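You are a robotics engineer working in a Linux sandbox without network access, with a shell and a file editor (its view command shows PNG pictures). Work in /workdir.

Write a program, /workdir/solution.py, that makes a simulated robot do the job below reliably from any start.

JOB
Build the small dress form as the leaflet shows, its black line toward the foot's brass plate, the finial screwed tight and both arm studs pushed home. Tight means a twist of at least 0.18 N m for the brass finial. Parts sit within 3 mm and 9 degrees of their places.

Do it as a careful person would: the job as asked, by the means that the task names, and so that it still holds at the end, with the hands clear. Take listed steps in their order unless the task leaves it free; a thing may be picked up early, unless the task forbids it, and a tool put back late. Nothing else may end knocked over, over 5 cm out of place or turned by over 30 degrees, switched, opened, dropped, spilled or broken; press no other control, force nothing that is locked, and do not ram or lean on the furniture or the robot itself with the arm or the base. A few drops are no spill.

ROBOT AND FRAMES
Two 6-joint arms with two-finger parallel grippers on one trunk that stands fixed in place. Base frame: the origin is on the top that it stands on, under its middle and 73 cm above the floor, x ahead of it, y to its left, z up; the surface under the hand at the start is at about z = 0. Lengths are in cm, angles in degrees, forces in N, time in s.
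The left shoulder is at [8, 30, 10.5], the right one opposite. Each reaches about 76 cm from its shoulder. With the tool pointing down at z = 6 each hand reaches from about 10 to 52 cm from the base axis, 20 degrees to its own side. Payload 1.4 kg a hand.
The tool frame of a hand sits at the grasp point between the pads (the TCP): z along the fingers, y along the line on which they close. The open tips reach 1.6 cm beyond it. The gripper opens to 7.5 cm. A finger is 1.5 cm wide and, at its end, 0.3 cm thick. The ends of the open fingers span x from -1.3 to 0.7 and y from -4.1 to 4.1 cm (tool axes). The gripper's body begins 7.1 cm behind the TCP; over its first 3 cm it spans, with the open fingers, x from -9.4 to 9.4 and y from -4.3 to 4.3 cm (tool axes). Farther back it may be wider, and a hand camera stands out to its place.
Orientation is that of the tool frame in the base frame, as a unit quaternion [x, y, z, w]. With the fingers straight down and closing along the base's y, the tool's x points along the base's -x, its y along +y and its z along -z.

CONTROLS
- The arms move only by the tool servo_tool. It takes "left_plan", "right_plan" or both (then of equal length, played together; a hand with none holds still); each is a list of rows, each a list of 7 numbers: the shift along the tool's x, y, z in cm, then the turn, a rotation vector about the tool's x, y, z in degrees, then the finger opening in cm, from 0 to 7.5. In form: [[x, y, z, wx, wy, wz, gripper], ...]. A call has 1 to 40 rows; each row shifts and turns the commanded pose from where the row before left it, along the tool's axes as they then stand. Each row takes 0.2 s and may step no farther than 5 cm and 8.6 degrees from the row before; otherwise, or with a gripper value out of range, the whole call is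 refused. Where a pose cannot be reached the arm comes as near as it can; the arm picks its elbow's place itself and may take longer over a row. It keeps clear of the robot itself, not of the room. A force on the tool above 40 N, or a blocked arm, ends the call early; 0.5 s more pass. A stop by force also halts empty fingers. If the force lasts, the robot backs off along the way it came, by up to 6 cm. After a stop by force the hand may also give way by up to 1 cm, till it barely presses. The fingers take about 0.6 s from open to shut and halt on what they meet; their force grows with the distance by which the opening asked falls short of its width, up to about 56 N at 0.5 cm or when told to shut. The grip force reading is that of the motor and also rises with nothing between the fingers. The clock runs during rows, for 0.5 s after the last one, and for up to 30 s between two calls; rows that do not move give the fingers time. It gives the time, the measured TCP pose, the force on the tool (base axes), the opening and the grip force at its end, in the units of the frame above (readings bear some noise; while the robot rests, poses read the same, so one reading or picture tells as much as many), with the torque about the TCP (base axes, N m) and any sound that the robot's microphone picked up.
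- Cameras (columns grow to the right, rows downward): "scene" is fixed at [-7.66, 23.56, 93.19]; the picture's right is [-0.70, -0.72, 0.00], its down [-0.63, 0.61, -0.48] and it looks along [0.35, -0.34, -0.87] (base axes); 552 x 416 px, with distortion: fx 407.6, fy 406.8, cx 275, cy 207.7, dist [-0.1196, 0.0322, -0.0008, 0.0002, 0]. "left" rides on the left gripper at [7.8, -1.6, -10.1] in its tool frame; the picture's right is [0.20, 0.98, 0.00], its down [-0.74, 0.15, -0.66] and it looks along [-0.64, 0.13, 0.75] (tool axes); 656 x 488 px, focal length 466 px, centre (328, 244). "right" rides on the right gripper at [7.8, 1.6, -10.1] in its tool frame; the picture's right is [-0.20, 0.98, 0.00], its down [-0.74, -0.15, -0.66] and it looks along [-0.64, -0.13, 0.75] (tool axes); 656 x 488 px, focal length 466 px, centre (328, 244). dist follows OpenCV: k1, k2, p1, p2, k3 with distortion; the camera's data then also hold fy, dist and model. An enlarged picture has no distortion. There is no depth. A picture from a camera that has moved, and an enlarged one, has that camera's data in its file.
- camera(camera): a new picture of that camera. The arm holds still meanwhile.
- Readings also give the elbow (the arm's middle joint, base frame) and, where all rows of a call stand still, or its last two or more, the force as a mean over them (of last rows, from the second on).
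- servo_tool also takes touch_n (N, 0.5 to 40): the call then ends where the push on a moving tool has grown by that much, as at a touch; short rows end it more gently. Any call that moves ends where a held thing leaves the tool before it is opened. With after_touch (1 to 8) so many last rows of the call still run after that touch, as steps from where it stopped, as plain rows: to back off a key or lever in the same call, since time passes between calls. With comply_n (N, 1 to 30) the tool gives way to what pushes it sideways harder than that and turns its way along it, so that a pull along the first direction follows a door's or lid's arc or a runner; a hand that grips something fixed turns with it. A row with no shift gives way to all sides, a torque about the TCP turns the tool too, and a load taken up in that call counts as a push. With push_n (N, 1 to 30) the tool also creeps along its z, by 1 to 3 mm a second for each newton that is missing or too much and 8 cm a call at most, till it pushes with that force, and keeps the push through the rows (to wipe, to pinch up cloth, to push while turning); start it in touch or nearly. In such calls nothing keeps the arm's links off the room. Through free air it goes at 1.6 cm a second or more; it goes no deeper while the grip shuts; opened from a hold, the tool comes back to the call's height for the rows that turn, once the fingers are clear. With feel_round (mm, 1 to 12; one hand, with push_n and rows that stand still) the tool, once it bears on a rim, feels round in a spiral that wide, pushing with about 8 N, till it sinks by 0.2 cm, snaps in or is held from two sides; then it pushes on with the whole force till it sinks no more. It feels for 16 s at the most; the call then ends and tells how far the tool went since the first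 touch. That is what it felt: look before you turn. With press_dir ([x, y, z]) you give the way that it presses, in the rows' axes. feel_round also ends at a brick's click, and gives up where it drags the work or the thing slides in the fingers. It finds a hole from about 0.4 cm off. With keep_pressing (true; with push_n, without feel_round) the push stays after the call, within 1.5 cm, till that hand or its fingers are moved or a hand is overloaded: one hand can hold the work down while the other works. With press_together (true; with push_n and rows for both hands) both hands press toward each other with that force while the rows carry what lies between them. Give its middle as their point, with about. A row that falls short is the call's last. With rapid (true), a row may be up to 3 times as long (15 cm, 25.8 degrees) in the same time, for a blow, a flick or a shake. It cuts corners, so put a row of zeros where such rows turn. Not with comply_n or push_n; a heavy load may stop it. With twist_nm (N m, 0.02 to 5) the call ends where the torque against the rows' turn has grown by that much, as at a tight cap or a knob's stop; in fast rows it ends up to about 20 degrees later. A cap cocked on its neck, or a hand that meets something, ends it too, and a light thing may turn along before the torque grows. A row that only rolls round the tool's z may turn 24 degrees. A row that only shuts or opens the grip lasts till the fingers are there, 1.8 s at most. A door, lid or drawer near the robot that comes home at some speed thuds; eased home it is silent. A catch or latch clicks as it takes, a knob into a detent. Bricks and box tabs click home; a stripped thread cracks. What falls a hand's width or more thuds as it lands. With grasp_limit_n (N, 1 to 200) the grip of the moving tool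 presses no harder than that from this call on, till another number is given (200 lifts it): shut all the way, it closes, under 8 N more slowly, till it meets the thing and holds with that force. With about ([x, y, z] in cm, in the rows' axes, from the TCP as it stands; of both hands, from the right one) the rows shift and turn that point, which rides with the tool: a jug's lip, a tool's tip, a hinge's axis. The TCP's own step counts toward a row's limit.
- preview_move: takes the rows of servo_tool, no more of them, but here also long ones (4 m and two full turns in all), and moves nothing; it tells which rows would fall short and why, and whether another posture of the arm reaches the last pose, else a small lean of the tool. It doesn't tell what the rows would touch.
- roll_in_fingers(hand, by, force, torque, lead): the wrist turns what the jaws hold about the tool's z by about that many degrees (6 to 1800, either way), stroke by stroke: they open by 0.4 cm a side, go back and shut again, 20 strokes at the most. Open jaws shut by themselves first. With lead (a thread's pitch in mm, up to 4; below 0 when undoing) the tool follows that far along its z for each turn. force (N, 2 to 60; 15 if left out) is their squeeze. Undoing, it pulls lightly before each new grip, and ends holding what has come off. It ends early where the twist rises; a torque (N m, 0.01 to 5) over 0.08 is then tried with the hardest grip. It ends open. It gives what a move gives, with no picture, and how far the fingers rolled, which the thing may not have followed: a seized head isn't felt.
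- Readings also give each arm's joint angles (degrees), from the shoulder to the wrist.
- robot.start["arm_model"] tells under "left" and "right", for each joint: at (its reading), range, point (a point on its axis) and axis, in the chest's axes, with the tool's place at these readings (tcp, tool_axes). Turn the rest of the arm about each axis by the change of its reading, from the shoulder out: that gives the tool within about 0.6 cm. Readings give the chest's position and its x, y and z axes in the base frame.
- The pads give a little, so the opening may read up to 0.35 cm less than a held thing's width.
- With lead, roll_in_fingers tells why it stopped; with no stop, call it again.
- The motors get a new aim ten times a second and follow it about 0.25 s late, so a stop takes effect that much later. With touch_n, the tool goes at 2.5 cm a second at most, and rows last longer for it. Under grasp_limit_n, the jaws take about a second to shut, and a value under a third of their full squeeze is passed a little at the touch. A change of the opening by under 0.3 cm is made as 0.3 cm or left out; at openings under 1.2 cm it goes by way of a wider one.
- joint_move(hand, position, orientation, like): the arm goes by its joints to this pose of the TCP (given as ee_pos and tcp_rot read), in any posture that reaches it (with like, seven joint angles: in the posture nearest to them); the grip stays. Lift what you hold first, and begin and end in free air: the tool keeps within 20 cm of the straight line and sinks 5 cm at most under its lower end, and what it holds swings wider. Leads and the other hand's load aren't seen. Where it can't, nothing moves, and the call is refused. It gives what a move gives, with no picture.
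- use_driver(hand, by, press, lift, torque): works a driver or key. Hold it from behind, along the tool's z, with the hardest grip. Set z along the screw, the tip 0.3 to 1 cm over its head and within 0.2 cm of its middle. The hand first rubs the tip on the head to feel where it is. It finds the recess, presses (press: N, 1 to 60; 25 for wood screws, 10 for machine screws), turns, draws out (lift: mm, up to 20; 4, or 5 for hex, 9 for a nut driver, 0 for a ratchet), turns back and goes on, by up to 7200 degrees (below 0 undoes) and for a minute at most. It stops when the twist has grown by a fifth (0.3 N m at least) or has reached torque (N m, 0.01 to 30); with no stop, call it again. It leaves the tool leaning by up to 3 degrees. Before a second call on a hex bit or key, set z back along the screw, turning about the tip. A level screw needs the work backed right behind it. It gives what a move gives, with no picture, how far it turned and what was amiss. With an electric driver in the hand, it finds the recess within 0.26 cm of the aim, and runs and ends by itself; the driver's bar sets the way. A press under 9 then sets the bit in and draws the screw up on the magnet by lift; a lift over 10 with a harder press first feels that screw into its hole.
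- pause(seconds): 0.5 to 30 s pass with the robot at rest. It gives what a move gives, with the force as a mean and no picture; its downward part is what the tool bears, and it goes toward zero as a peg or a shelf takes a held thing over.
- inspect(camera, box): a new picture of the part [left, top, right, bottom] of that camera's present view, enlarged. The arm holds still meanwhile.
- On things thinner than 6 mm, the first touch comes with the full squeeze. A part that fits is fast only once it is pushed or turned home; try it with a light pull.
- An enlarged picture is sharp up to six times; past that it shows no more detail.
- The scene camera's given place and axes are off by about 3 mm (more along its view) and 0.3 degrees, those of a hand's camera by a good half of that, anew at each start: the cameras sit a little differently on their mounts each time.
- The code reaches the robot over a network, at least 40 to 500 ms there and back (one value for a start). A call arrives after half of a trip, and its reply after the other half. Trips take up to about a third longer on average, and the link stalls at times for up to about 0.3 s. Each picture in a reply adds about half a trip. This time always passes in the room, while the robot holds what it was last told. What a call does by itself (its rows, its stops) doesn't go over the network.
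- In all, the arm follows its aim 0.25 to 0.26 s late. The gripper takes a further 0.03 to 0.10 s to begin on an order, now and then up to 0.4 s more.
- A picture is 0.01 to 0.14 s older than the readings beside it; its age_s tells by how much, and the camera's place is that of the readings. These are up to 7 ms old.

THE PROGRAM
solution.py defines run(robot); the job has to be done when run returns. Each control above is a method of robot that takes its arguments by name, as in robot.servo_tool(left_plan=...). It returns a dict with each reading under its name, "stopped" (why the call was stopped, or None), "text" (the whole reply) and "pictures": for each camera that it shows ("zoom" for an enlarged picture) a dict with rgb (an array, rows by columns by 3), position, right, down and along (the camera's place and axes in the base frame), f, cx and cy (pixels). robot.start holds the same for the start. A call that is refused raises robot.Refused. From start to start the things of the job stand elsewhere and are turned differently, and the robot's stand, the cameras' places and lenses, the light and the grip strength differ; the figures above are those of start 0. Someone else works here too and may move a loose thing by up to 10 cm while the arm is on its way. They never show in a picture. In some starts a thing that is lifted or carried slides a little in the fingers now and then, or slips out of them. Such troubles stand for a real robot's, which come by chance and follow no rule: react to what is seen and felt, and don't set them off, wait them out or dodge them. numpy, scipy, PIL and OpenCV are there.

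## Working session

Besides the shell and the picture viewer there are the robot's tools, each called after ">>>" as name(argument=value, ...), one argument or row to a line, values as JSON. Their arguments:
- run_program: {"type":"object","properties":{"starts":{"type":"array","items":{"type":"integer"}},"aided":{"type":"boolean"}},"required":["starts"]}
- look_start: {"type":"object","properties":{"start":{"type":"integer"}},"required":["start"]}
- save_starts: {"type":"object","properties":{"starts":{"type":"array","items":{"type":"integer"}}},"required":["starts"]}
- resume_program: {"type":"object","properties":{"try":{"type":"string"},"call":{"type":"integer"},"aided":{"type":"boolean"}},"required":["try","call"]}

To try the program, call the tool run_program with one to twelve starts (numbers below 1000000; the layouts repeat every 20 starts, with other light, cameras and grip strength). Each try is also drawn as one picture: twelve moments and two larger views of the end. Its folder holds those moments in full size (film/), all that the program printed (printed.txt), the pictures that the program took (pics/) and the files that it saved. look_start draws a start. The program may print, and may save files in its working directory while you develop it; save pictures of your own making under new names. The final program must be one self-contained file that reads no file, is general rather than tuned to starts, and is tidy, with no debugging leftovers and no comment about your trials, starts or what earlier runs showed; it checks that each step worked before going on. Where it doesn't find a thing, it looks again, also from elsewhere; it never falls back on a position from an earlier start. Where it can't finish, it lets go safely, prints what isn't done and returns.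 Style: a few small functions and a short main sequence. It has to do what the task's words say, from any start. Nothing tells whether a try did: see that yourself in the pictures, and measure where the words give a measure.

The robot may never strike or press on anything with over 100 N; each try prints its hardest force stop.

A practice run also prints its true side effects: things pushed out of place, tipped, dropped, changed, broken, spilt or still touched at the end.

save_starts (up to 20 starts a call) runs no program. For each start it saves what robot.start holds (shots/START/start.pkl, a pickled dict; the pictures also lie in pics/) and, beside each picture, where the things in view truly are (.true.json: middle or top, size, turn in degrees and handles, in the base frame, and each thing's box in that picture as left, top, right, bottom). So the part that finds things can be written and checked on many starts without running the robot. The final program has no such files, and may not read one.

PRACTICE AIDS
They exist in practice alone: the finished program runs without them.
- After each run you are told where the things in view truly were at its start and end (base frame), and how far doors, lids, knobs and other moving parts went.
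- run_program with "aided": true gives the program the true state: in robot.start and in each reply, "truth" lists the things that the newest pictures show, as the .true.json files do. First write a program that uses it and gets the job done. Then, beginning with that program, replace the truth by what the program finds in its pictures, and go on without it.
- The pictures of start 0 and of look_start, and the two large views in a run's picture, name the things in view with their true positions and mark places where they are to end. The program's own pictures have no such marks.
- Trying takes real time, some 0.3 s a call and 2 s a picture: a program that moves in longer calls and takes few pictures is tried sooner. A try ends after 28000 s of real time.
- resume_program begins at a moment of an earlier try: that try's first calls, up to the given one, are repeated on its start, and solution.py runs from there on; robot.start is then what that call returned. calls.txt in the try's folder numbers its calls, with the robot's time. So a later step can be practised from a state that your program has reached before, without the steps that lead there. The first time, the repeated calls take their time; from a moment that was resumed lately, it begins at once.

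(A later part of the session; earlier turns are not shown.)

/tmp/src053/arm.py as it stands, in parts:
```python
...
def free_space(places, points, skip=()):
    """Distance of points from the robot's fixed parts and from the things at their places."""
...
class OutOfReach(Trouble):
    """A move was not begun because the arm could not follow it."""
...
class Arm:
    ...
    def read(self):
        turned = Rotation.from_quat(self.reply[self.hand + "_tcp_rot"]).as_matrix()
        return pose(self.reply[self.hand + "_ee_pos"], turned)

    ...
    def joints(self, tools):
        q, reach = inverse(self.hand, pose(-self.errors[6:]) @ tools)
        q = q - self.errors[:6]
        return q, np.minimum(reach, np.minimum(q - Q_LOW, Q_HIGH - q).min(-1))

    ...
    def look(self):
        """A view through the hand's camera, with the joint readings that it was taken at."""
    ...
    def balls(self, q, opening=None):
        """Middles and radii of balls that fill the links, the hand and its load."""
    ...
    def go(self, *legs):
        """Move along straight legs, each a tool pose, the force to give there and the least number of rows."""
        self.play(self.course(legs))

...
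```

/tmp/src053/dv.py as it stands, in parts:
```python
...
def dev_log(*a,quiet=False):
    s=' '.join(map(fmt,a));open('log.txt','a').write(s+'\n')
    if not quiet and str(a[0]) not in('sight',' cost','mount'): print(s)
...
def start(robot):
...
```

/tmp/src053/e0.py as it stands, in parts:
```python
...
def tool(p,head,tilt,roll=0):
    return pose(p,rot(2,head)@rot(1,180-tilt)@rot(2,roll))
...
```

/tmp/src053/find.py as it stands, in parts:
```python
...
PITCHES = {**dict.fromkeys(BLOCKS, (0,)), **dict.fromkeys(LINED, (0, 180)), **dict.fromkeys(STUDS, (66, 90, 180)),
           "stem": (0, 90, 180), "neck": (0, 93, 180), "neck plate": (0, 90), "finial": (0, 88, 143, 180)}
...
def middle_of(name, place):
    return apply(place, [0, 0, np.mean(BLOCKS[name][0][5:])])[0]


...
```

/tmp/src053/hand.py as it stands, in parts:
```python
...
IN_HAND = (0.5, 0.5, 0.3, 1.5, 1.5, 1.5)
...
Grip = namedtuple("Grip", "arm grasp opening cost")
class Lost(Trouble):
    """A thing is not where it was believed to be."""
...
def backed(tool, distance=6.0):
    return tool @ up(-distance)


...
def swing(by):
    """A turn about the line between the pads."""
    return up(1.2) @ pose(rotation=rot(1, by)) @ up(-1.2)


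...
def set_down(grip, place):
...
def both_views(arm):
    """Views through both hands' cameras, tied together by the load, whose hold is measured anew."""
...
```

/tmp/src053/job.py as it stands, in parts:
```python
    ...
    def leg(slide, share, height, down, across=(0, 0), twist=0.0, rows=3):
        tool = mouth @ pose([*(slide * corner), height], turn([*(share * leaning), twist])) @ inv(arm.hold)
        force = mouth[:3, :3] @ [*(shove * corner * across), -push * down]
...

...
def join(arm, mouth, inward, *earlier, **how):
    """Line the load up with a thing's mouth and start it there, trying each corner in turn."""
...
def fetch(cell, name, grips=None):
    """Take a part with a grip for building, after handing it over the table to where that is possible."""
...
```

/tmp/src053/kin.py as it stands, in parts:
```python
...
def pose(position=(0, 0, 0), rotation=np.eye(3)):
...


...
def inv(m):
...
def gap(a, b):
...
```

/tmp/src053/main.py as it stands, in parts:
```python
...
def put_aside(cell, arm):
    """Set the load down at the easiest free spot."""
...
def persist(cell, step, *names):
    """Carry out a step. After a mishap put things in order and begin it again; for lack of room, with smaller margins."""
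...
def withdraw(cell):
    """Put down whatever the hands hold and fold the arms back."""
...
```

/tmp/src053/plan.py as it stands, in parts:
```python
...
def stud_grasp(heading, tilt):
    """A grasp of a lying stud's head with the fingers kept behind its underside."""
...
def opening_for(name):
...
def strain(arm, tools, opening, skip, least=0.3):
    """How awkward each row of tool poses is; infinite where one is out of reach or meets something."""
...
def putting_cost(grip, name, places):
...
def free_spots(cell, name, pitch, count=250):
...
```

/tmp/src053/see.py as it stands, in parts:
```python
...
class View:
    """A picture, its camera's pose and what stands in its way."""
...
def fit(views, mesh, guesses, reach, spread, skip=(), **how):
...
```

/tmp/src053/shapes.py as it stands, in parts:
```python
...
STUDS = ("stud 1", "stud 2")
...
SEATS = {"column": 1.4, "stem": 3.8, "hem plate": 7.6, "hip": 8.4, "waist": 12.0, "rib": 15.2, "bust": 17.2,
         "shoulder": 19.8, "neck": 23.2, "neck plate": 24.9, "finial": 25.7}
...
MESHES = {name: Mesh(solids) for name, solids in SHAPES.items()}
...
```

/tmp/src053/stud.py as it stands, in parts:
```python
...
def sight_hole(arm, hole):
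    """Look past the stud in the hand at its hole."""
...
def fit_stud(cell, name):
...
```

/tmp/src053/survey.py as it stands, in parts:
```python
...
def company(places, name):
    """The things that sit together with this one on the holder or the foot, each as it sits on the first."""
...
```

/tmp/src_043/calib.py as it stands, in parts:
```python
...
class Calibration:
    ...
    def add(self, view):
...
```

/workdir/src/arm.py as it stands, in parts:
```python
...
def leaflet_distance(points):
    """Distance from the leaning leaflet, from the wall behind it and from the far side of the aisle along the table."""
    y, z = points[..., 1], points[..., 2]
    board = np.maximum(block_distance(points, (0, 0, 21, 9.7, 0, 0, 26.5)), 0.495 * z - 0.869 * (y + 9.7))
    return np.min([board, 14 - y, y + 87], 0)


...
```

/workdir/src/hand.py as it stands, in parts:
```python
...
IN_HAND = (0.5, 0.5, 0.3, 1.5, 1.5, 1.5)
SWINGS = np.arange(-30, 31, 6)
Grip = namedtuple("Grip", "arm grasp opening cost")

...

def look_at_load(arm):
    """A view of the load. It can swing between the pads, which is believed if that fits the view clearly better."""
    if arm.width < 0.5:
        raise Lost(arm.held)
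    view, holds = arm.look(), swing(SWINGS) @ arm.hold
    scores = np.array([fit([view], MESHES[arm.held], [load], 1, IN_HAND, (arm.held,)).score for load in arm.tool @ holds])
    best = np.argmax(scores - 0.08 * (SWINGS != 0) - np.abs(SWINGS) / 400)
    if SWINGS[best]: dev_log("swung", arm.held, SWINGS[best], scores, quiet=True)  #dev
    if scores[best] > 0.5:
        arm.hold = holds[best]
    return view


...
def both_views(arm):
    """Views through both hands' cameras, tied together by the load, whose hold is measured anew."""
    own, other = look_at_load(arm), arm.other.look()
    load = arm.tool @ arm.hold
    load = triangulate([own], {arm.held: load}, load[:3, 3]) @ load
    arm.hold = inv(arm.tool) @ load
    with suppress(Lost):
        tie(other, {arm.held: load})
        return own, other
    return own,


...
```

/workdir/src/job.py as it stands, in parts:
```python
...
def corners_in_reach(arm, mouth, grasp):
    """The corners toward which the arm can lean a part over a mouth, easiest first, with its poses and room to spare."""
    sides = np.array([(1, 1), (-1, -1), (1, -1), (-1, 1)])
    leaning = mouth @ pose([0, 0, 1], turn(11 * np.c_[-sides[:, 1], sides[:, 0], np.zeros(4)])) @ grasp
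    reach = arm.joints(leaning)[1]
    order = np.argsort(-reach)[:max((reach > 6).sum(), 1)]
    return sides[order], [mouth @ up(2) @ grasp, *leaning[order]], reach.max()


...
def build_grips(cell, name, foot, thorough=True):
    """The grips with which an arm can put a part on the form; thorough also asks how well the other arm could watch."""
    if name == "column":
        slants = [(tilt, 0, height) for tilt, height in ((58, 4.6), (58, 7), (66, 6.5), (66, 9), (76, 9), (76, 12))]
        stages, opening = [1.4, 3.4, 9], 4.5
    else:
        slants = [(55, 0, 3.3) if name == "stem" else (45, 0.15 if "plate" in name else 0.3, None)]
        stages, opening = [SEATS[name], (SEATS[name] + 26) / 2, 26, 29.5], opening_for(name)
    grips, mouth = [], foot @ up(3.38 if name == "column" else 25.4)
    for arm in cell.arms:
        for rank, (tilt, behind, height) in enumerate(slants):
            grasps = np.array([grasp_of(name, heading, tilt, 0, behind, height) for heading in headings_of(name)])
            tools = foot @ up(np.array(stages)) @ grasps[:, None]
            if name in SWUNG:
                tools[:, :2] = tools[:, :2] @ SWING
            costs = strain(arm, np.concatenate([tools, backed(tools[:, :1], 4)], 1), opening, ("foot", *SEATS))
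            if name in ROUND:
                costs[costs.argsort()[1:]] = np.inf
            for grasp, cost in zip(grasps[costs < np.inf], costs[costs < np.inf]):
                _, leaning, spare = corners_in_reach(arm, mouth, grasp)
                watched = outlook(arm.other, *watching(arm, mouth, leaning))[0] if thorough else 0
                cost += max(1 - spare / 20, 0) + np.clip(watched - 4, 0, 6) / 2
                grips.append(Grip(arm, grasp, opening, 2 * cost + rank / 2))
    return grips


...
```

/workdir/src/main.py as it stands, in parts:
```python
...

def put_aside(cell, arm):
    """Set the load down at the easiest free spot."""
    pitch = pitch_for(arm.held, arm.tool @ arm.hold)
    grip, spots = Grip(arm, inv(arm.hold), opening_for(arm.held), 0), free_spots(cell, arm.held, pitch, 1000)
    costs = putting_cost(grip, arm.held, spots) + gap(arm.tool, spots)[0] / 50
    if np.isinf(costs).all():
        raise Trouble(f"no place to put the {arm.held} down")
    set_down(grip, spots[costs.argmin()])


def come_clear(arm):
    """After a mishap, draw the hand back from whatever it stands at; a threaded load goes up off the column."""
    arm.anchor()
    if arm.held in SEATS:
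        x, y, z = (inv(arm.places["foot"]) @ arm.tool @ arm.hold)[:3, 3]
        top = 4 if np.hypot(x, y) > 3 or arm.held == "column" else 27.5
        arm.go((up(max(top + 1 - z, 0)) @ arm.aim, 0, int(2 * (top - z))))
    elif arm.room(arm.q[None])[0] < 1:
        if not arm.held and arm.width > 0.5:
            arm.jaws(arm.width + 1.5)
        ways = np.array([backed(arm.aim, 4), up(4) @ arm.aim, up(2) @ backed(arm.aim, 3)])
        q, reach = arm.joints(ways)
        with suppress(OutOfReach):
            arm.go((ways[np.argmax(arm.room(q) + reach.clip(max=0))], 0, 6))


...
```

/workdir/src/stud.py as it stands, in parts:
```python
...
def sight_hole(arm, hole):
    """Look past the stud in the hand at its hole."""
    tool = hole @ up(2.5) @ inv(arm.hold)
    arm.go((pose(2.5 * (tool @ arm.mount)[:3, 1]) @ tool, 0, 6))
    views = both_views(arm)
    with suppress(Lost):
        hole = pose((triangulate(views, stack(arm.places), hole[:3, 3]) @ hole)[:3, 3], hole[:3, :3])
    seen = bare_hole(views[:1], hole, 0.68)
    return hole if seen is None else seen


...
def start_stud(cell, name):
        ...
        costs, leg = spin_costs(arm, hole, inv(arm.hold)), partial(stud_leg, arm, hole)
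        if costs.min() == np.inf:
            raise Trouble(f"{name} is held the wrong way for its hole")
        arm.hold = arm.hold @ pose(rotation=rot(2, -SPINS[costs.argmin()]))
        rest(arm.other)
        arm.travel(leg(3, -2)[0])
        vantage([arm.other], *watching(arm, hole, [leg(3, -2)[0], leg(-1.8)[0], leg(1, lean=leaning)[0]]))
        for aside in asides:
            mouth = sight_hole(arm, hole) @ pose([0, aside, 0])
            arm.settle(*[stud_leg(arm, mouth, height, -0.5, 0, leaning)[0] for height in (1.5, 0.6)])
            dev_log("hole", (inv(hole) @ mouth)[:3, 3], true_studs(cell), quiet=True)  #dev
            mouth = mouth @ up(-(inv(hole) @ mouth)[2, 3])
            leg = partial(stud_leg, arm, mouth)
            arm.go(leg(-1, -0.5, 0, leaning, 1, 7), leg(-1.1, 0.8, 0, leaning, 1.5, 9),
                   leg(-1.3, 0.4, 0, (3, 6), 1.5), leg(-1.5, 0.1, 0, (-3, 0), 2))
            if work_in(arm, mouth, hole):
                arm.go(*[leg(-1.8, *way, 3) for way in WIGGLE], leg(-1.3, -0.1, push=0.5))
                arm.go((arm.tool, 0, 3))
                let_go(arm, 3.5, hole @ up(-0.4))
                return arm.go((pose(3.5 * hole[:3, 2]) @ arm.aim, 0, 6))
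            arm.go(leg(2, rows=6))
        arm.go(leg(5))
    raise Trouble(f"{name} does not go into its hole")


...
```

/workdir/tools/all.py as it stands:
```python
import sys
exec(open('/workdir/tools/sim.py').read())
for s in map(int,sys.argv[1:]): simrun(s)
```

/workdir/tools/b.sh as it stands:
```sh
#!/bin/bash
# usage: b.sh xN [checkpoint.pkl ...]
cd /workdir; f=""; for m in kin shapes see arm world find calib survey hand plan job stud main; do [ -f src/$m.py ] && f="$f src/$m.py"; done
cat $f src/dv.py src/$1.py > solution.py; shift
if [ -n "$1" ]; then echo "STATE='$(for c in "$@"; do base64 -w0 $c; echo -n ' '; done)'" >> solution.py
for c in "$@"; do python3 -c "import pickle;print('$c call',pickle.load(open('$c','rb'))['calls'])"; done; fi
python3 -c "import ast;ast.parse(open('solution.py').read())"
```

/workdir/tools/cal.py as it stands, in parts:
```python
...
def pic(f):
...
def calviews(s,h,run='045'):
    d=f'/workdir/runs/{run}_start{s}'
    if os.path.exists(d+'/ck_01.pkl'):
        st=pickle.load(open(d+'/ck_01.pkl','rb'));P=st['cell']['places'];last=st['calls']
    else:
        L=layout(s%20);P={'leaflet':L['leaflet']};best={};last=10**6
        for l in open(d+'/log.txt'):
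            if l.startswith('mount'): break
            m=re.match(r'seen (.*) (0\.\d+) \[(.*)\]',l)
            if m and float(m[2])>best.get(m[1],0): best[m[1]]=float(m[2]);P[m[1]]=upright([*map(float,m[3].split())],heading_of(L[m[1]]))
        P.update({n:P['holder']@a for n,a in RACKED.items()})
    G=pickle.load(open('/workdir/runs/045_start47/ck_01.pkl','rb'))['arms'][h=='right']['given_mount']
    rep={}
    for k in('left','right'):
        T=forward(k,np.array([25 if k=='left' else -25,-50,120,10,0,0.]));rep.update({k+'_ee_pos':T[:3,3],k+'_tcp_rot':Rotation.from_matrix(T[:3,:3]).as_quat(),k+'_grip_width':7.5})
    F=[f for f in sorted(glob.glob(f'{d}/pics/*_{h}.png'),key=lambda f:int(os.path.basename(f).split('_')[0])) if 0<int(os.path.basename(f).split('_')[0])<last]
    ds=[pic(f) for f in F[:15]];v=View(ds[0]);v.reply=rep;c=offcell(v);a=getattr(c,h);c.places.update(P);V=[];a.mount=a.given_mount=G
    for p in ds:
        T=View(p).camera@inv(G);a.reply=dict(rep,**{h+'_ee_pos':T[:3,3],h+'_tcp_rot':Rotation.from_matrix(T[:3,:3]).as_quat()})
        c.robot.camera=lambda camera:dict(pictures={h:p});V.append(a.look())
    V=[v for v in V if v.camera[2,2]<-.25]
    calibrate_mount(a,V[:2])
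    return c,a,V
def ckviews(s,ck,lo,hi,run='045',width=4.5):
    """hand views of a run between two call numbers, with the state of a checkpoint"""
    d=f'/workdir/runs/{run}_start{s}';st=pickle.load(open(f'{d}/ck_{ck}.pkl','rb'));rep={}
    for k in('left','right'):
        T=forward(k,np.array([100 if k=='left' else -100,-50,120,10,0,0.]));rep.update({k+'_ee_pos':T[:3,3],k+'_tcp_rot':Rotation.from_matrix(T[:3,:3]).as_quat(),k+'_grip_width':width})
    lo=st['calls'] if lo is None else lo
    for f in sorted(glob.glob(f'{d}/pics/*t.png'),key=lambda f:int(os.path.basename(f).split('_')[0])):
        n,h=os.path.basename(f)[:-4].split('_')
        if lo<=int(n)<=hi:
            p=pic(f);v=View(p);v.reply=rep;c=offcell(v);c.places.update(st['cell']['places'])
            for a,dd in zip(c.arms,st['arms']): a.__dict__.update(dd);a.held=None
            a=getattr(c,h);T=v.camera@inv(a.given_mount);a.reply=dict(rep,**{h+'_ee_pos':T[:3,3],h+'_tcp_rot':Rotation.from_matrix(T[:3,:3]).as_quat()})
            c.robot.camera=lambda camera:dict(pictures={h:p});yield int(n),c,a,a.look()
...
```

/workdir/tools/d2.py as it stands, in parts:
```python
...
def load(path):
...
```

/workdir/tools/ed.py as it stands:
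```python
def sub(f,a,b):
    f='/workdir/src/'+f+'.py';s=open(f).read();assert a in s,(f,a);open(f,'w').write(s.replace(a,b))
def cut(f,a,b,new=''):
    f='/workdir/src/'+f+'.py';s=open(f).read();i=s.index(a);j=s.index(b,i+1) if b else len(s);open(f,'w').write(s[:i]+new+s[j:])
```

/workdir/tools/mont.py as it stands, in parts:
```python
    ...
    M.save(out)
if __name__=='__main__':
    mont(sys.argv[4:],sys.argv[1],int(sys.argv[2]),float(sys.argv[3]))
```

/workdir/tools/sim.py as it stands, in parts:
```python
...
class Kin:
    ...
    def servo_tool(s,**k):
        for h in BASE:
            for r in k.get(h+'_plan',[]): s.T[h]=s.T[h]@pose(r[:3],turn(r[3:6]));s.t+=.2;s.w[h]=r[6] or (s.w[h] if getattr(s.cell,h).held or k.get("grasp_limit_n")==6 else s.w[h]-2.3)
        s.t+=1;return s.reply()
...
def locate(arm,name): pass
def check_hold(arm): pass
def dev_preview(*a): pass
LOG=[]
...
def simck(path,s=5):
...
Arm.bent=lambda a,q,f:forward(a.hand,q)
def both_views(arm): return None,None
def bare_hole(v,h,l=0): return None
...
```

```bash
cd /workdir && cat > /tmp/sw.py <<'EOF'
exec(open('/workdir/tools/cal.py').read())
import sys
def dev_fit(*a): pass
def spairs(run,s,name,lo=None,hi=None):
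    d=f'/workdir/runs/{run}_start{s}';ck='took_'+name.replace(' ','_')
    if not os.path.exists(f'{d}/ck_{ck}.pkl'): return
    st=pickle.load(open(f'{d}/ck_{ck}.pkl','rb'));h='left' if st['arms'][0]['held'] else 'right'
    for n,c,a,v in ckviews(s,ck,lo,hi or st['calls']+260,run,1.92):
        o=a.other;f=f'{d}/pics/{n+1:03}_{o.hand}.png'
        if a.hand!=h or not os.path.exists(f) or abs((a.tool@a.hold)[2,3]-21.5)>4 or np.linalg.norm((a.tool-c.places['foot'])[:2,3])>12: continue
        a.held=name;p=pic(f);T=View(p).camera@inv(o.given_mount);k=o.hand
        o.reply=a.reply=dict(a.reply,**{k+'_ee_pos':T[:3,3],k+'_tcp_rot':Rotation.from_matrix(T[:3,:3]).as_quat(),k+'_grip_width':7.5})
        if np.linalg.norm((o.tool-a.tool)[:3,3])<9 or abs(o.tool[:3,2]@a.tool[:3,2])>.93: continue
        own=a.look();c.robot.camera=lambda camera:dict(pictures={k:p});yield n,c,a,own,o.look()
S=np.arange(-60,61,6)
def side(a,view,load):
    view=copy(view)
    for reach in (2,.5):
        f=fit([view],MESHES[a.held],[load],reach,IN_HAND,(a.held,))
        mid=middle_of(a.held,load);view.camera=pose(mid-middle_of(a.held,f.pose))@view.camera
    return f.score
if __name__=='__main__':
  for run,s,name,lo,hi in (('053',172,'stud 1',1895,2110),('053',172,'stud 1',2170,2260),('053',170,'stud 2',None,None),('053',174,'stud 1',None,None),('051',85,'stud 2',None,None),('051',63,'stud 1',None,None)):
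    print(run,s,name)
    for n,c,a,own,oth in spairs(run,s,name,lo,hi):
        if s==172: a.hold=inv(stud_grasp(0,56))
        t=time.time();loads=a.tool@swing(S)@a.hold
        A=np.array([fit([own],MESHES[name],[l],1,IN_HAND,(name,)).score for l in loads]);B=np.array([side(a,oth,l) for l in loads])
        print(n,'own',' '.join('%2d'%(100*x) for x in A),S[A.argmax()]);print(n,'oth',' '.join('%2d'%(100*x) for x in B),S[B.argmax()],'sum',S[(A+B).argmax()],round(time.time()-t,1))
EOF
timeout 500 python3 -u /tmp/sw.py
```

```text
053 172 stud 1
1902 own 48 49 49 48 46 49 46 72 78 82 47 78 72 69 71 75 68 65 59 47 45 -6
1902 oth 29 30 22 19 23 29 30 44 68 69 55 28 24 25 22 28 21 25 26 21 21 -6 sum -6 2.9
1926 own 42 56 68 82 82 82 81 79 74 73 74 70 67 68 73 76 64 61 54 29 26 -36
1926 oth 24 23 38 68 71 62 28 25 19 23 23 21 19 19 16 21 17 18 22 27 25 -36 sum -36 2.7
1960 own 47 55 61 82 82 82 81 77 73 72 74 71 68 68 73 75 67 58 36 30 31 -42
1960 oth 18 19 36 63 71 66 31 24 26 20 26 22 17 20 18 21 19 15 19 20 29 -36 sum -36 2.8
1982 own 44 61 63 81 82 81 80 78 73 73 74 71 67 67 73 77 66 60 54 46 25 -36
1982 oth 22 22 38 65 71 62 29 30 27 22 24 18 20 18 24 19 15 20 18 25 25 -36 sum -36 2.6
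2018 own 53 63 78 78 67 73 67 68 67 71 72 73 68 67 70 72 61 63 52 42 31 -48
2018 oth 25 43 70 71 51 26 22 20 16 19 24 20 24 20 19 14 17 22 26 26 23 -42 sum -42 2.7
2044 own 84 66 58 48 38 39 36 39 47 61 60 60 49 44 44 38 41 45 50 55 56 -60
2044 oth 68 63 36 25 20 17 18 21 26 25 23 25 21 20 20 16 22 26 22 13 20 -60 sum -60 2.5
2077 own 82 65 58 45 43 49 42 35 44 57 57 59 47 48 47 51 52 48 46 48 50 -60
2077 oth 70 67 34 27 23 21 18 22 22 23 23 18 17 17 17 19 26 28 28 20 19 -60 sum -60 2.5
2100 own 83 66 57 47 38 40 40 38 46 60 60 60 49 44 44 39 41 44 28 31 58 -60
2100 oth 74 70 35 26 23 19 15 18 20 22 22 18 21 18 22 23 25 21 20 20 20 -60 sum -60 2.7
053 172 stud 1
2186 own 47 30 28 34 35 36 29 29 27 25 42 24 22 25 26 27 35 37 36 39 35 -60
2186 oth 18 15 20 18 21 22 23 20 12 14 14 15 12 13 12 17 20 17 19 22 27 60 sum -60 2.8
2208 own 43 43 40 42 40 41 39 37 30 37 32 39 35 34 38 40 37 38 28 34 46 60
2208 oth 17 15 17 14 20 24 19 20 21 16 13 14 16 13 17 19 25 15 17 22 28 60 sum 60 2.8
2239 own 46 42 46 49 52 51 30 30 28 28 28 25 23 27 27 39 36 24 35 31 45 -36
2239 oth 20 23 23 15 22 19 18 16 20 14 14 13 14 14 18 19 15 16 16 20 27 60 sum -36 2.7
053 170 stud 2
2287 own 31 41 44 43 50 55 54 54 74 84 87 85 84 85 87 86 74 65 58 48 40 0
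2287 oth 30 32 24 20 19 22 12 18 36 57 66 64 60 27 22 24 16 24 16 14 17 0 sum 0 2.5
2307 own 38 42 49 44 41 41 40 42 47 44 41 57 53 52 52 52 48 56 54 39 39 6
2307 oth 44 45 45 34 52  0 84 33 47 49  0  0  0  0  0  0  0  0  0  0  0 -24 sum -24 1.6
2318 own 39 32 30 32 36 42 43 47 48 45 46 47 57 44 41 40 59 56 57 59 54 36
2318 oth 26 30 23 26 29 45 33 65 27 56 33 46 49 60 53 54 25 46 44 41 56 -18 sum -18 2.5
2328 own 36 29 31 33 38 42 45 46 45 43 45 45 64 44 40 39 57 36 55 60 51 12
2328 oth 24 29 28 28 25 22 30 32 31 31 50 54 54 58 55 57 22 51 23 30 28 18 sum 12 2.3
2338 own 35 28 30 32 39 40 42 44 45 42 44 61 64 42 38 36 59 54 54 57 50 12
2338 oth 33 28 15 23 23 25 28 30 47 37 40 52 53 63 49 45 34 22 35 38 28 18 sum 12 2.3
053 174 stud 1
1722 own 32 39 37 36 45 33 49 56 72 77 78 77 73 66 65 66 54 61 61 60 53 0
1722 oth 27 41 46 44 36 31 25 41 43 38 49 49 40 35 33 23 33 37 42 44 50 60 sum 0 2.2
1745 own 32 42 37 27 36 36 41 45 68 68 71 68 58 59 60 57 49 52 53 62 59 0
1745 oth 24 49 47 36 37 37 44 60 65 55 48 55 60 54 46 44 47 57 65 72 75 60 sum 54 2.2
1755 own 34 36 28 29 33 39 67 69 73 71 71 67 60 58 61 50 49 53 55 67 61 -12
1755 oth 35 47 40 36 38 40 56 64 64 55 56 69 70 61 58 53 64 60 77 82 83 60 sum 54 2.2
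1765 own 34 38 28 25 32 38 42 72 73 72 71 67 57 66 60 45 51 56 69 64 57 -12
1765 oth 39 43 42 33 33 39 46 52 55 47 62 66 67 57 56 58 59 62 72 74 75 60 sum 48 2.2
051 85 stud 2
2175 own 26 34 34 37 37 39 38 52 77 82 81 80 79 75 76 46 69 72 74 70 62 -6
2175 oth 29 28 34 27 19 24 25 25 25 40 63 63 40 29 24 32 26 22 28 25 24 6 sum 0 2.1
2199 own 29 33 36 49 73 79 60 59 66 69 68 67 66 69 79 78 71 57 66 57 63 -30
2199 oth 33 38 31 28 29 34 36 37 30 39 50 48 38 37 38 31 47 26 41 35 30 0 sum 36 2.4
2211 own 36 31 29 42 47 79 84 39 52 76 44 63 76 84 87 84 79 79 81 84 85 24
2211 oth 30 29 34 32 35 33 26 39 43 38 44 51 69 73 75 59 63 61 54 62 59 24 sum 24 2.5
051 63 stud 1
1883 own 46 43 47 45 33 47 79 83 84 87 87 74 77 75 66 68 71 66 60 57 49 0
1883 oth 32 27 36 29 28 28 26 36 43 50 59 47 33 26 26 29 31 27 28 21 16 0 sum 0 2.4
1891 own 41 37 37 35 29 72 76 81 81 85 79 79 77 78 76 74 72 64 77 59 52 -6
1891 oth 31 29 37 36 32 28 29 39 51 55 63 49 33 26 23 25 27 30 23 31 35 0 sum 0 2.5
1903 own 46 50 60 58 74 78 79 76 73 69 42 54 55 57 65 66 50 36 51 41 39 -24
1903 oth 27 29 48 49 60 70 65 51 32 27 28 41 50 42 30 51 59 60 66 68 64 -30 sum -30 2.5
1914 own 41 53 59 78 83 82 81 76 71 70 74 76 76 72 72 74 78 68 60 55 43 -36
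1914 oth  0 45  0  0 93 86 54 26 45 52 63 78 71 71 71 72 74 76 80 82 70 -36 sum -36 2.2
1924 own 45 54 70 77 81 80 78 74 71 71 72 75 75 71 70 74 75 59 55 50 50 -36
1924 oth  0  0  0  0  0  0  0  0  0  0  0  0 80 78 77 77 79 78 75 56 49 12 sum 12 1.5
1926 own 44 52 70 79 80 81 81 75 71 70 72 74 75 70 68 72 74 59 50 47 51 -24
1926 oth  0  0  0  0  0  0  0  0  0  0  0  0 81 79 80 80 82 82 77 60 53 42 sum 12 1.5
```

```bash
cd /workdir && for s in runs/053_start*; do echo "${s#runs/053_} $(grep stroke $s/log.txt | tail -2 | sed 's/stroke \[[^]]*\]//' | tr '\n' ' ')"; done; cat runs/053_start*/log.txt | grep "   !" | cut -c1-140 | sed 's/[0-9]\+\(\.[0-9]*\)\?//g' | sort | uniq -c | sort -rn | head; grep -h "stands out" runs/053_start*/log.txt | awk '{printf "%s ", $0; print ""}' | sed 's/stands out [0-9]* //; s/None//' | tr '\n' ';'
cat > /tmp/sw2.py <<'EOF'
exec(open('/tmp/sw.py').read().split("if __name__")[0])
from scipy.ndimage import gaussian_filter1d
S=np.arange(-69,70,3)
for d in sorted(glob.glob('/workdir/runs/05[13]_start*')):
    run,s=d[-12:].split('/')[-1].split('_start') if d[-12]!='/' else d[-11:].split('_start')
    out=[]
    for name in STUDS:
        for n,c,a,own,oth in spairs(run,int(s),name):
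            loads=a.tool@swing(S)@a.hold
            A=np.array([fit([own],MESHES[name],[l],1.5,IN_HAND,(name,)).score for l in loads]);B=np.array([side(a,oth,l) for l in loads]);C=np.array([fit([oth],MESHES[name],[l],1.5,IN_HAND,(name,)).score for l in loads])
            for X in (B,C):
                sc=gaussian_filter1d((A+2*X)/3,1.3);k=(sc-np.abs(S)/500).argmax();far=np.abs(S-S[k])>18
                out.append(f'{S[k]:3} {sc[k]:.2f}/{sc[far].max():.2f}')
            out.append('|');break
    print(run,s,*out)
EOF
timeout 550 python3 -u /tmp/sw2.py
```

```text
start160  [0.14 0.13 0.16 0.21 0.24 0.24 0.39 0.2  0.21] 0.28 2.45   [0.37 0.4 ] 0.50 2.50  
start162  [0.14 0.15 0.14 0.17 0.18 0.2  0.21 0.25 0.24] 0.32 2.54   [0.17 0.24 0.25 0.25 0.28 0.58] 0.66 2.50  
start163  [-0.01  0.05  0.2   0.09  0.16] 0.20 2.52   [0.13 0.2  0.18 0.3  0.24 0.25 0.37 0.33] 0.37 2.46  
start166 
start167  [0.08 0.11 0.12 0.19 0.19 0.21 0.13] 0.20 2.51   [0.23 0.18 0.22 0.25 0.26 0.3  0.36 0.37] 0.44 2.47  
start168  [0.08 0.11 0.12 0.09 0.19] 0.26 2.54   [0.28 0.28 0.24 0.29 0.59] 0.67 2.46  
start169  [-0.02  0.04  0.16  0.14  0.17] 0.25 2.51   [0.15 0.19 0.25 0.27 0.3  0.36 0.43] 0.51 2.48  
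start170  [0.19 0.22 0.21 0.23 0.27 0.22 0.2  0.26 0.16] 0.22 2.51   [0.43] 0.50 2.48  
start172  [0.3  0.18 0.07 0.33 0.31] 0.37 2.52   [0.24 0.3  0.64] 0.73 2.48  
start173  [0.06 0.06 0.11 0.11 0.08] 0.14 2.46   [0.11 0.2  0.25 0.22 0.27 0.3  0.33 0.29 0.38] 0.44 2.53  
start174  [0.11 0.22 0.16 0.22 0.26 0.18 0.23 0.24 0.22] 0.29 2.47   [0.44] 0.53 2.47  
start179  [0.19 0.13 0.16 0.21 0.15 0.22 0.26 0.25 0.29] 0.36 2.50   [0.32 0.33] 0.42 2.47  
      8    ! right  ['stopped in row  (right hand): the arm was blocked (hand on something outside); the commanded pose is now the measured o
      3    ! left  ['stopped in row  (left hand): the force on the tool passed its limit at  N (the readings are from after the stop); the
      1    ! right  ['the right forearm leant on something, up to  N', 'stopped in row  (right hand): the arm was blocked; the commanded 
      1    ! right  ['stopped in row  (right hand): the force on the tool passed its limit at  N (the readings are from after the stop); th
      1    ! right  ["right hand out of reach, approached as far as the arm can: row  (row : the arm can't take that pose from this postu
stud 1 0.82 [-0.02 -0.11 -0.06]  ;stud 2 0.71 [-0.05  0.    0.65]  ;stud 2 0.80 [0.05 0.03 0.05]  ;stud 1 0.81 [0.04 0.09 0.06]  ;stud 2 0.86 [ 0.07 -0.01 -0.02]  ;stud 1 0.85 [ 0.03 -0.03 -0.01]  ;stud 2 0.85 [ 0.04 -0.06  0.01]  ;stud 1 0.84 [ 0.04 -0.08 -0.08]  ;stud 2 0.72 [ 0.04  0.13 -0.  ]  ;stud 1 0.87 [ 0.06 -0.16 -0.03]  ;stud 2 0.79 [ 0.09  0.06 -0.01]  ;stud 1 0.88 [ 0.05  0.01 -0.06]  ;stud 2 0.89 [ 0.09 -0.1  -0.01]  ;stud 1 0.86 [-0.02 -0.1  -0.02]  ;stud 2 0.90 [ 0.04 -0.18 -0.05]  ;stud 1 0.86 [ 0.02 -0.09 -0.01]  ;stud 2 0.83 [ 0.08 -0.14 -0.05]  ;stud 1 0.89 [ 0.04  0.01 -0.01]  ;stud 2 0.83 [ 0.02 -0.08  0.02]  ;stud 1 0.90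 [ 0.04  0.09 -0.08]  ;stud 2 0.86 [ 0.   -0.03  0.01]  ;051 54   0 0.71/0.47   0 0.66/0.45 |   0 0.68/0.51   0 0.66/0.52 |
051 58   3 0.68/0.40   3 0.67/0.39 |   0 0.69/0.48   0 0.68/0.47 |
051 63   0 0.66/0.49   0 0.65/0.47 |   0 0.65/0.43   0 0.67/0.45 |
051 71   0 0.70/0.51   0 0.70/0.52 |  -3 0.71/0.47  -3 0.72/0.45 |
051 75   0 0.63/0.41   0 0.66/0.42 |   0 0.69/0.45   0 0.69/0.45 |
051 76   0 0.67/0.47   0 0.68/0.46 |   0 0.70/0.46   0 0.70/0.46 |
051 77   0 0.66/0.44   0 0.65/0.42 |   0 0.70/0.53   0 0.71/0.55 |
051 81
051 84   3 0.67/0.45   3 0.65/0.42 |   0 0.59/0.47   0 0.59/0.48 |
051 85   0 0.65/0.42   0 0.63/0.43 |   3 0.68/0.43   3 0.68/0.46 |
051 88
051 90   0 0.62/0.40   0 0.60/0.39 |   0 0.69/0.41   0 0.69/0.50 |
053 160   0 0.59/0.45   0 0.55/0.43 |   0 0.65/0.50   0 0.65/0.49 |
053 162   0 0.56/0.52   3 0.54/0.53 |   0 0.63/0.45   0 0.61/0.46 |
053 163   0 0.64/0.52   0 0.64/0.51 |   0 0.66/0.42   0 0.65/0.45 |
053 166
053 167   0 0.63/0.41   0 0.60/0.42 |   0 0.64/0.46   0 0.67/0.48 |
053 168   0 0.69/0.46   0 0.66/0.46 |   3 0.66/0.43   3 0.65/0.43 |
053 169   0 0.61/0.46   0 0.56/0.43 |   3 0.65/0.42   3 0.65/0.43 |
053 170   0 0.62/0.42   3 0.63/0.45 |   0 0.72/0.47   3 0.72/0.45 |
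053 172 -21 0.27/0.35 -21 0.26/0.34 |
053 173   0 0.67/0.41   0 0.63/0.42 |   0 0.66/0.45   0 0.69/0.48 |
053 174   0 0.58/0.55   3 0.56/0.55 |   0 0.67/0.40   0 0.69/0.41 |
053 179   0 0.70/0.64   0 0.65/0.60 |   0 0.69/0.47   0 0.65/0.48 |
```

```bash
cd /workdir && cat > /tmp/e3.py <<'EOF'
exec(open('tools/ed.py').read())
sub('job','opening, ("foot", *SEATS))\n','opening, (name, *company(cell.places, "foot")))\n')
sub('job','''            costs = strain(arm, np.concatenate([tools, backed(tools[:, :1], 4)], 1), opening, (name, *company(cell.places, "foot")))
''','''            tools = np.concatenate([tools, backed(tools[:, :1], 4)], 1)
            costs = strain(arm, tools, opening, (name, *company(cell.places, "foot")))
''')
sub('arm','''    y, z = points[..., 1], points[..., 2]
''','''    x, y, z = np.moveaxis(points, -1, 0)
''')
sub('arm','return np.min([board, 14 - y, y + 87], 0)','return np.min([board, 11 - 0.04 * np.abs(x) - y, y + 87], 0)')
sub('hand','SWINGS = np.arange(-30, 31, 6)\n','')
cut('hand','def look_at_load','def check_hold','''def swing_scores(arm, view, swings, reach=1.0):
    loads = arm.tool @ swing(swings) @ arm.hold
    return np.array([fit([view], MESHES[arm.held], [load], reach, IN_HAND, (arm.held,)).score for load in loads])


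def look_at_load(arm, side=None):
    """A view of the load. It can swing between the pads, which shows a little in this view and well in one from the side."""
    if arm.width < 0.5:
        raise Lost(arm.held)
    view, swings = arm.look(), np.arange(-69, 70, 3) if side else np.arange(-30, 31, 6)
    scores, doubts = swing_scores(arm, view, swings), 0.08 * (swings != 0) + np.abs(swings) / 400
    if side:
        scores, doubts = gaussian_filter1d(scores + 2 * swing_scores(arm, side, swings, 1.5), 1.3) / 3, np.abs(swings) / 500
    best = np.argmax(scores - doubts)
    if swings[best]: dev_log("swung", arm.held, swings[best], bool(side), scores[best], scores[swings == 0], quiet=True)  #dev
    if scores[best] > 0.5:
        arm.hold = swing(swings[best]) @ arm.hold
    return view


''')
sub('hand','def both_views(arm):','def both_views(arm, side_on=False):')
sub('hand','''    own, other = look_at_load(arm), arm.other.look()
''','''    other = arm.other.look()
    own = look_at_load(arm, other if side_on else None)
''')
sub('stud','views = both_views(arm)\n','views = both_views(arm, side_on=True)\n')
sub('stud','''            mouth = sight_hole(arm, hole) @ pose([0, aside, 0])
''','''            hold, mouth = arm.hold, sight_hole(arm, hole) @ pose([0, aside, 0])
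            if gap(hold, arm.hold)[1] > 10:
                break
''')
sub('stud','''        arm.go(leg(5))
''','''        arm.go((pose(3 * hole[:3, 2]) @ arm.aim, 0, 4))
''')
cut('main','def put_aside','def come_clear','''def put_aside(cell, arm):
    """Set the load down at the easiest free spot, the right way up if that can be done; the column is laid flat."""
    name, grip = arm.held, Grip(arm, inv(arm.hold), opening_for(arm.held), 0)
    for pitch in (90,) if name == "column" else PITCHES[name]:
        spots = free_spots(cell, name, pitch, 1000)
        costs = putting_cost(grip, name, spots) + gap(arm.tool, spots)[0] / 50
        if costs.min(initial=np.inf) < np.inf:
            if pitch:
                cell.fallen.add(name)
            return set_down(grip, spots[costs.argmin()])
    raise OutOfReach(f"no place to put the {name} down")


''')
EOF
python3 /tmp/e3.py; sed -n 1,14p src/kin.py; cat src/calib.py | head -5
```

```text
import re
from collections import namedtuple
from contextlib import contextmanager, suppress
from copy import copy
from functools import cached_property, partial

import cv2
import numpy as np
from scipy.linalg import block_diag
from scipy.optimize import least_squares
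from scipy.spatial.distance import cdist
from scipy.spatial.transform import Rotation

BASE = {"left": np.array([6.0, 30.0, 10.5]), "right": np.array([6.0, -30.0, 10.5])}


# ---------------------------------------------------------------- calibration

ERROR_SPREAD = np.array([0.7, 0.7, 0.9, 2.5, 2.5, 2.5, 1.2, 0.8, 0.25])
```

```bash
cd /workdir && cat > /tmp/e4.py <<'EOF'
exec(open('tools/ed.py').read())
sub('kin','from scipy.optimize','from scipy.ndimage import gaussian_filter1d\nfrom scipy.optimize')
sub('job','''    reach = arm.joints(leaning)[1]
''','''    q, reach = arm.joints(leaning)
    room = arm.room(q, 1.0, ("column", *company(arm.places, "foot")), low=True, alone=True)
    reach = np.where(room > 0.3, reach, reach.clip(max=0))
''')
EOF
python3 /tmp/e4.py; sed -i 's/^def both_views(arm): return None,None/def both_views(arm,side_on=False): return None,None/' tools/sim.py; tools/b.sh x0
(timeout 1500 python3 -u tools/all.py 10 6 > /tmp/allA.txt 2>&1 &)
cat > /tmp/a.py <<'EOF'
exec(open('/tmp/sw.py').read().split("if __name__")[0])
def dev_log(*a,**k):
    if a[0] in('swung',): print('   ',*map(fmt,a))
h=None
for n,c,a,own,oth in spairs('053',172,'stud 1',1895,2110):
    a.hold=swing(6)@inv(stud_grasp(0,56)) if h is None else h
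    a.look=lambda:own;a.other.look=lambda:oth;t=time.time()
    V=both_views(a,True);h=a.hold;print(n,len(V),h[:3,2],middle_of('stud 1',h),round(time.time()-t,1))
EOF
timeout 200 python3 -u /tmp/a.py
cat > /tmp/b.py <<'EOF'
exec(open('/workdir/tools/sim.py').read())
def dev_trouble(c,t):
    import traceback
    print('  TROUBLE',repr(t),[f.name for f in traceback.extract_tb(t.__traceback__)[1:]])
def cellof(s,ck):
    c=simck(f'/workdir/runs/053_start{s}/ck_{ck}.pkl',s%20);c.scene=View(dict(pickle.load(open(f'/workdir/shots/{s%20}/start.pkl','rb'))['pictures']['scene']),c.blocked)
    for a in c.arms: c.robot.w[a.hand]=a.width
    return c
for sw in (-18,-36,-60,24,45):
    c=cellof(172,'14');todo=[0,sw];LOG.clear()
    def both_views(arm,side_on=False):
        if side_on and todo: arm.hold=swing(todo.pop())@arm.hold
        return None,None
    t=time.time()
    try: persist(c,fit_stud,'stud 1');print(sw,'ok',[l[:40] for l in LOG if l.startswith('move')],c.fallen,round(time.time()-t))
    except Trouble as e: print(sw,'fail',e)
c=cellof(166,'took_column');withdraw(c);print(c.right.held,c.places.get('column'))
c=cellof(166,'02');a=fetch(c,'column');print(a.hand,inv(a.hold))
EOF
timeout 400 python3 -u /tmp/b.py; cat /tmp/allA.txt
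```

```text
    swung stud 1 -15 True 0.68 [0.46]
1902 2 [ 0.68  0.   -0.73] [-0.15 -0.01  1.26] 9.2
    swung stud 1 -27 True 0.70 [0.4]
1926 2 [ 0.94  0.   -0.34] [-0.17  0.03  1.15] 9.3
1960 2 [ 0.95  0.   -0.33] [-0.16  0.02  1.13] 9.1
1982 2 [ 0.95  0.   -0.32] [-0.15  0.03  1.12] 9.3
    swung stud 1 -6 True 0.68 [0.58]
2018 2 [ 0.98  0.01 -0.21] [-0.13  0.02  1.1 ] 8.7
    swung stud 1 -15 True 0.68 [0.36]
2044 2 [1.   0.   0.06] [-0.13  0.03  1.15] 9.8
2077 2 [1.   0.   0.07] [-0.13  0.03  1.14] 8.8
2100 2 [1.   0.   0.08] [-0.14  0.03  1.17] 9.2
  TROUBLE OutOfReach('no free way for the left arm') ['fit_stud', 'stands_out', 'vantage', 'rest', 'travel', 'route']
  TROUBLE OutOfReach('no free way for the left arm') ['fit_stud', 'watch_foot', 'vantage', 'rest', 'travel', 'route']
  TROUBLE OutOfReach('no free way for the left arm') ['fit_stud', 'watch_foot', 'vantage', 'rest', 'travel', 'route']
  TROUBLE OutOfReach('no free way for the left arm') ['fit_stud', 'watch_foot', 'vantage', 'rest', 'travel', 'route']
  TROUBLE OutOfReach('no free way for the left arm') ['fit_stud', 'watch_foot', 'vantage', 'rest', 'travel', 'route']
  TROUBLE OutOfReach('no free way for the left arm') ['fit_stud', 'watch_foot', 'vantage', 'rest', 'travel', 'route']
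  TROUBLE OutOfReach('no free way for the left arm') ['fit_stud', 'watch_foot', 'vantage', 'rest', 'travel', 'route']
  TROUBLE OutOfReach('no free way for the left arm') ['fit_stud', 'watch_foot', 'vantage', 'rest', 'travel', 'route']
-18 fail no free way for the left arm
  TROUBLE Trouble('stud 1 is held the wrong way for its hole') ['fit_stud', 'start_stud']
  TROUBLE OutOfReach('no free way for the left arm') ['fit_stud', 'stands_out', 'vantage', 'rest', 'travel', 'route']
  TROUBLE OutOfReach('no free way for the left arm') ['fit_stud', 'watch_foot', 'vantage', 'rest', 'travel', 'route']
  TROUBLE OutOfReach('no free way for the left arm') ['fit_stud', 'watch_foot', 'vantage', 'rest', 'travel', 'route']
  TROUBLE OutOfReach('no free way for the left arm') ['fit_stud', 'watch_foot', 'vantage', 'rest', 'travel', 'route']
  TROUBLE OutOfReach('no free way for the left arm') ['fit_stud', 'watch_foot', 'vantage', 'rest', 'travel', 'route']
  TROUBLE OutOfReach('no free way for the left arm') ['fit_stud', 'watch_foot', 'vantage', 'rest', 'travel', 'route']
  TROUBLE OutOfReach('no free way for the left arm') ['fit_stud', 'watch_foot', 'vantage', 'rest', 'travel', 'route']
-36 fail no free way for the left arm
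  TROUBLE Trouble('stud 1 is held the wrong way for its hole') ['fit_stud', 'start_stud']
  TROUBLE OutOfReach('no free way for the left arm') ['fit_stud', 'stands_out', 'vantage', 'rest', 'travel', 'route']
  TROUBLE OutOfReach('no free way for the left arm') ['fit_stud', 'watch_foot', 'vantage', 'rest', 'travel', 'route']
  TROUBLE OutOfReach('no free way for the left arm') ['fit_stud', 'watch_foot', 'vantage', 'rest', 'travel', 'route']
  TROUBLE OutOfReach('no free way for the left arm') ['fit_stud', 'watch_foot', 'vantage', 'rest', 'travel', 'route']
  TROUBLE OutOfReach('no free way for the left arm') ['fit_stud', 'watch_foot', 'vantage', 'rest', 'travel', 'route']
  TROUBLE OutOfReach('no free way for the left arm') ['fit_stud', 'watch_foot', 'vantage', 'rest', 'travel', 'route']
  TROUBLE OutOfReach('no free way for the left arm') ['fit_stud', 'watch_foot', 'vantage', 'rest', 'travel', 'route']
-60 fail no free way for the left arm
  TROUBLE OutOfReach('no free way for the left arm') ['fit_stud', 'stands_out', 'vantage', 'rest', 'travel', 'route']
  TROUBLE OutOfReach('no free way for the left arm') ['fit_stud', 'watch_foot', 'vantage', 'rest', 'travel', 'route']
  TROUBLE OutOfReach('no free way for the left arm') ['fit_stud', 'watch_foot', 'vantage', 'rest', 'travel', 'route']
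  TROUBLE OutOfReach('no free way for the left arm') ['fit_stud', 'watch_foot', 'vantage', 'rest', 'travel', 'route']
  TROUBLE OutOfReach("something is in the left arm's way") ['fit_stud', 'press_studs', 'face_hole', 'travel', 'route']
  TROUBLE OutOfReach("something is in the left arm's way") ['fit_stud', 'press_studs', 'face_hole', 'travel', 'route']
  TROUBLE OutOfReach("something is in the left arm's way") ['fit_stud', 'press_studs', 'face_hole', 'travel', 'route']
  TROUBLE OutOfReach("something is in the left arm's way") ['fit_stud', 'press_studs', 'face_hole', 'travel', 'route']
24 fail something is in the left arm's way
  TROUBLE Trouble('stud 1 is held the wrong way for its hole') ['fit_stud', 'start_stud']
  TROUBLE OutOfReach('no place to put the stud 1 down') ['recover', 'put_aside']
  TROUBLE OutOfReach('no place to put the stud 1 down') ['recover', 'put_aside']
  TROUBLE OutOfReach('no place to put the stud 1 down') ['recover', 'put_aside']
  TROUBLE OutOfReach('no place to put the stud 1 down') ['recover', 'put_aside']
  TROUBLE OutOfReach('no place to put the stud 1 down') ['recover', 'put_aside']
  TROUBLE OutOfReach('no place to put the stud 1 down') ['recover', 'put_aside']
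  TROUBLE OutOfReach('no place to put the stud 1 down') ['recover', 'put_aside']
45 fail no place to put the stud 1 down
column None
right [[ 0.53  0.   -0.85  0.85]
 [ 0.   -1.   -0.    0.  ]
 [-0.85 -0.   -0.53  7.3 ]
 [ 0.    0.    0.    1.  ]]
   10 push stud 1 home FAIL something is in the left arm's way ['fit_stud', 'stands_out', 'vantage', 'rest', 'travel', 'route']
   10 push stud 1 home FAIL something is in the left arm's way ['fit_stud', 'press_studs', 'face_hole', 'travel', 'route']
   10 push stud 1 home FAIL something is in the left arm's way ['fit_stud', 'press_studs', 'face_hole', 'travel', 'route']
10 ['site 12.20 [34. 14.] 120.00'] moves hem rib foot column hip waist rib shoulder shoulder t 1348 cpu [9] 62
```

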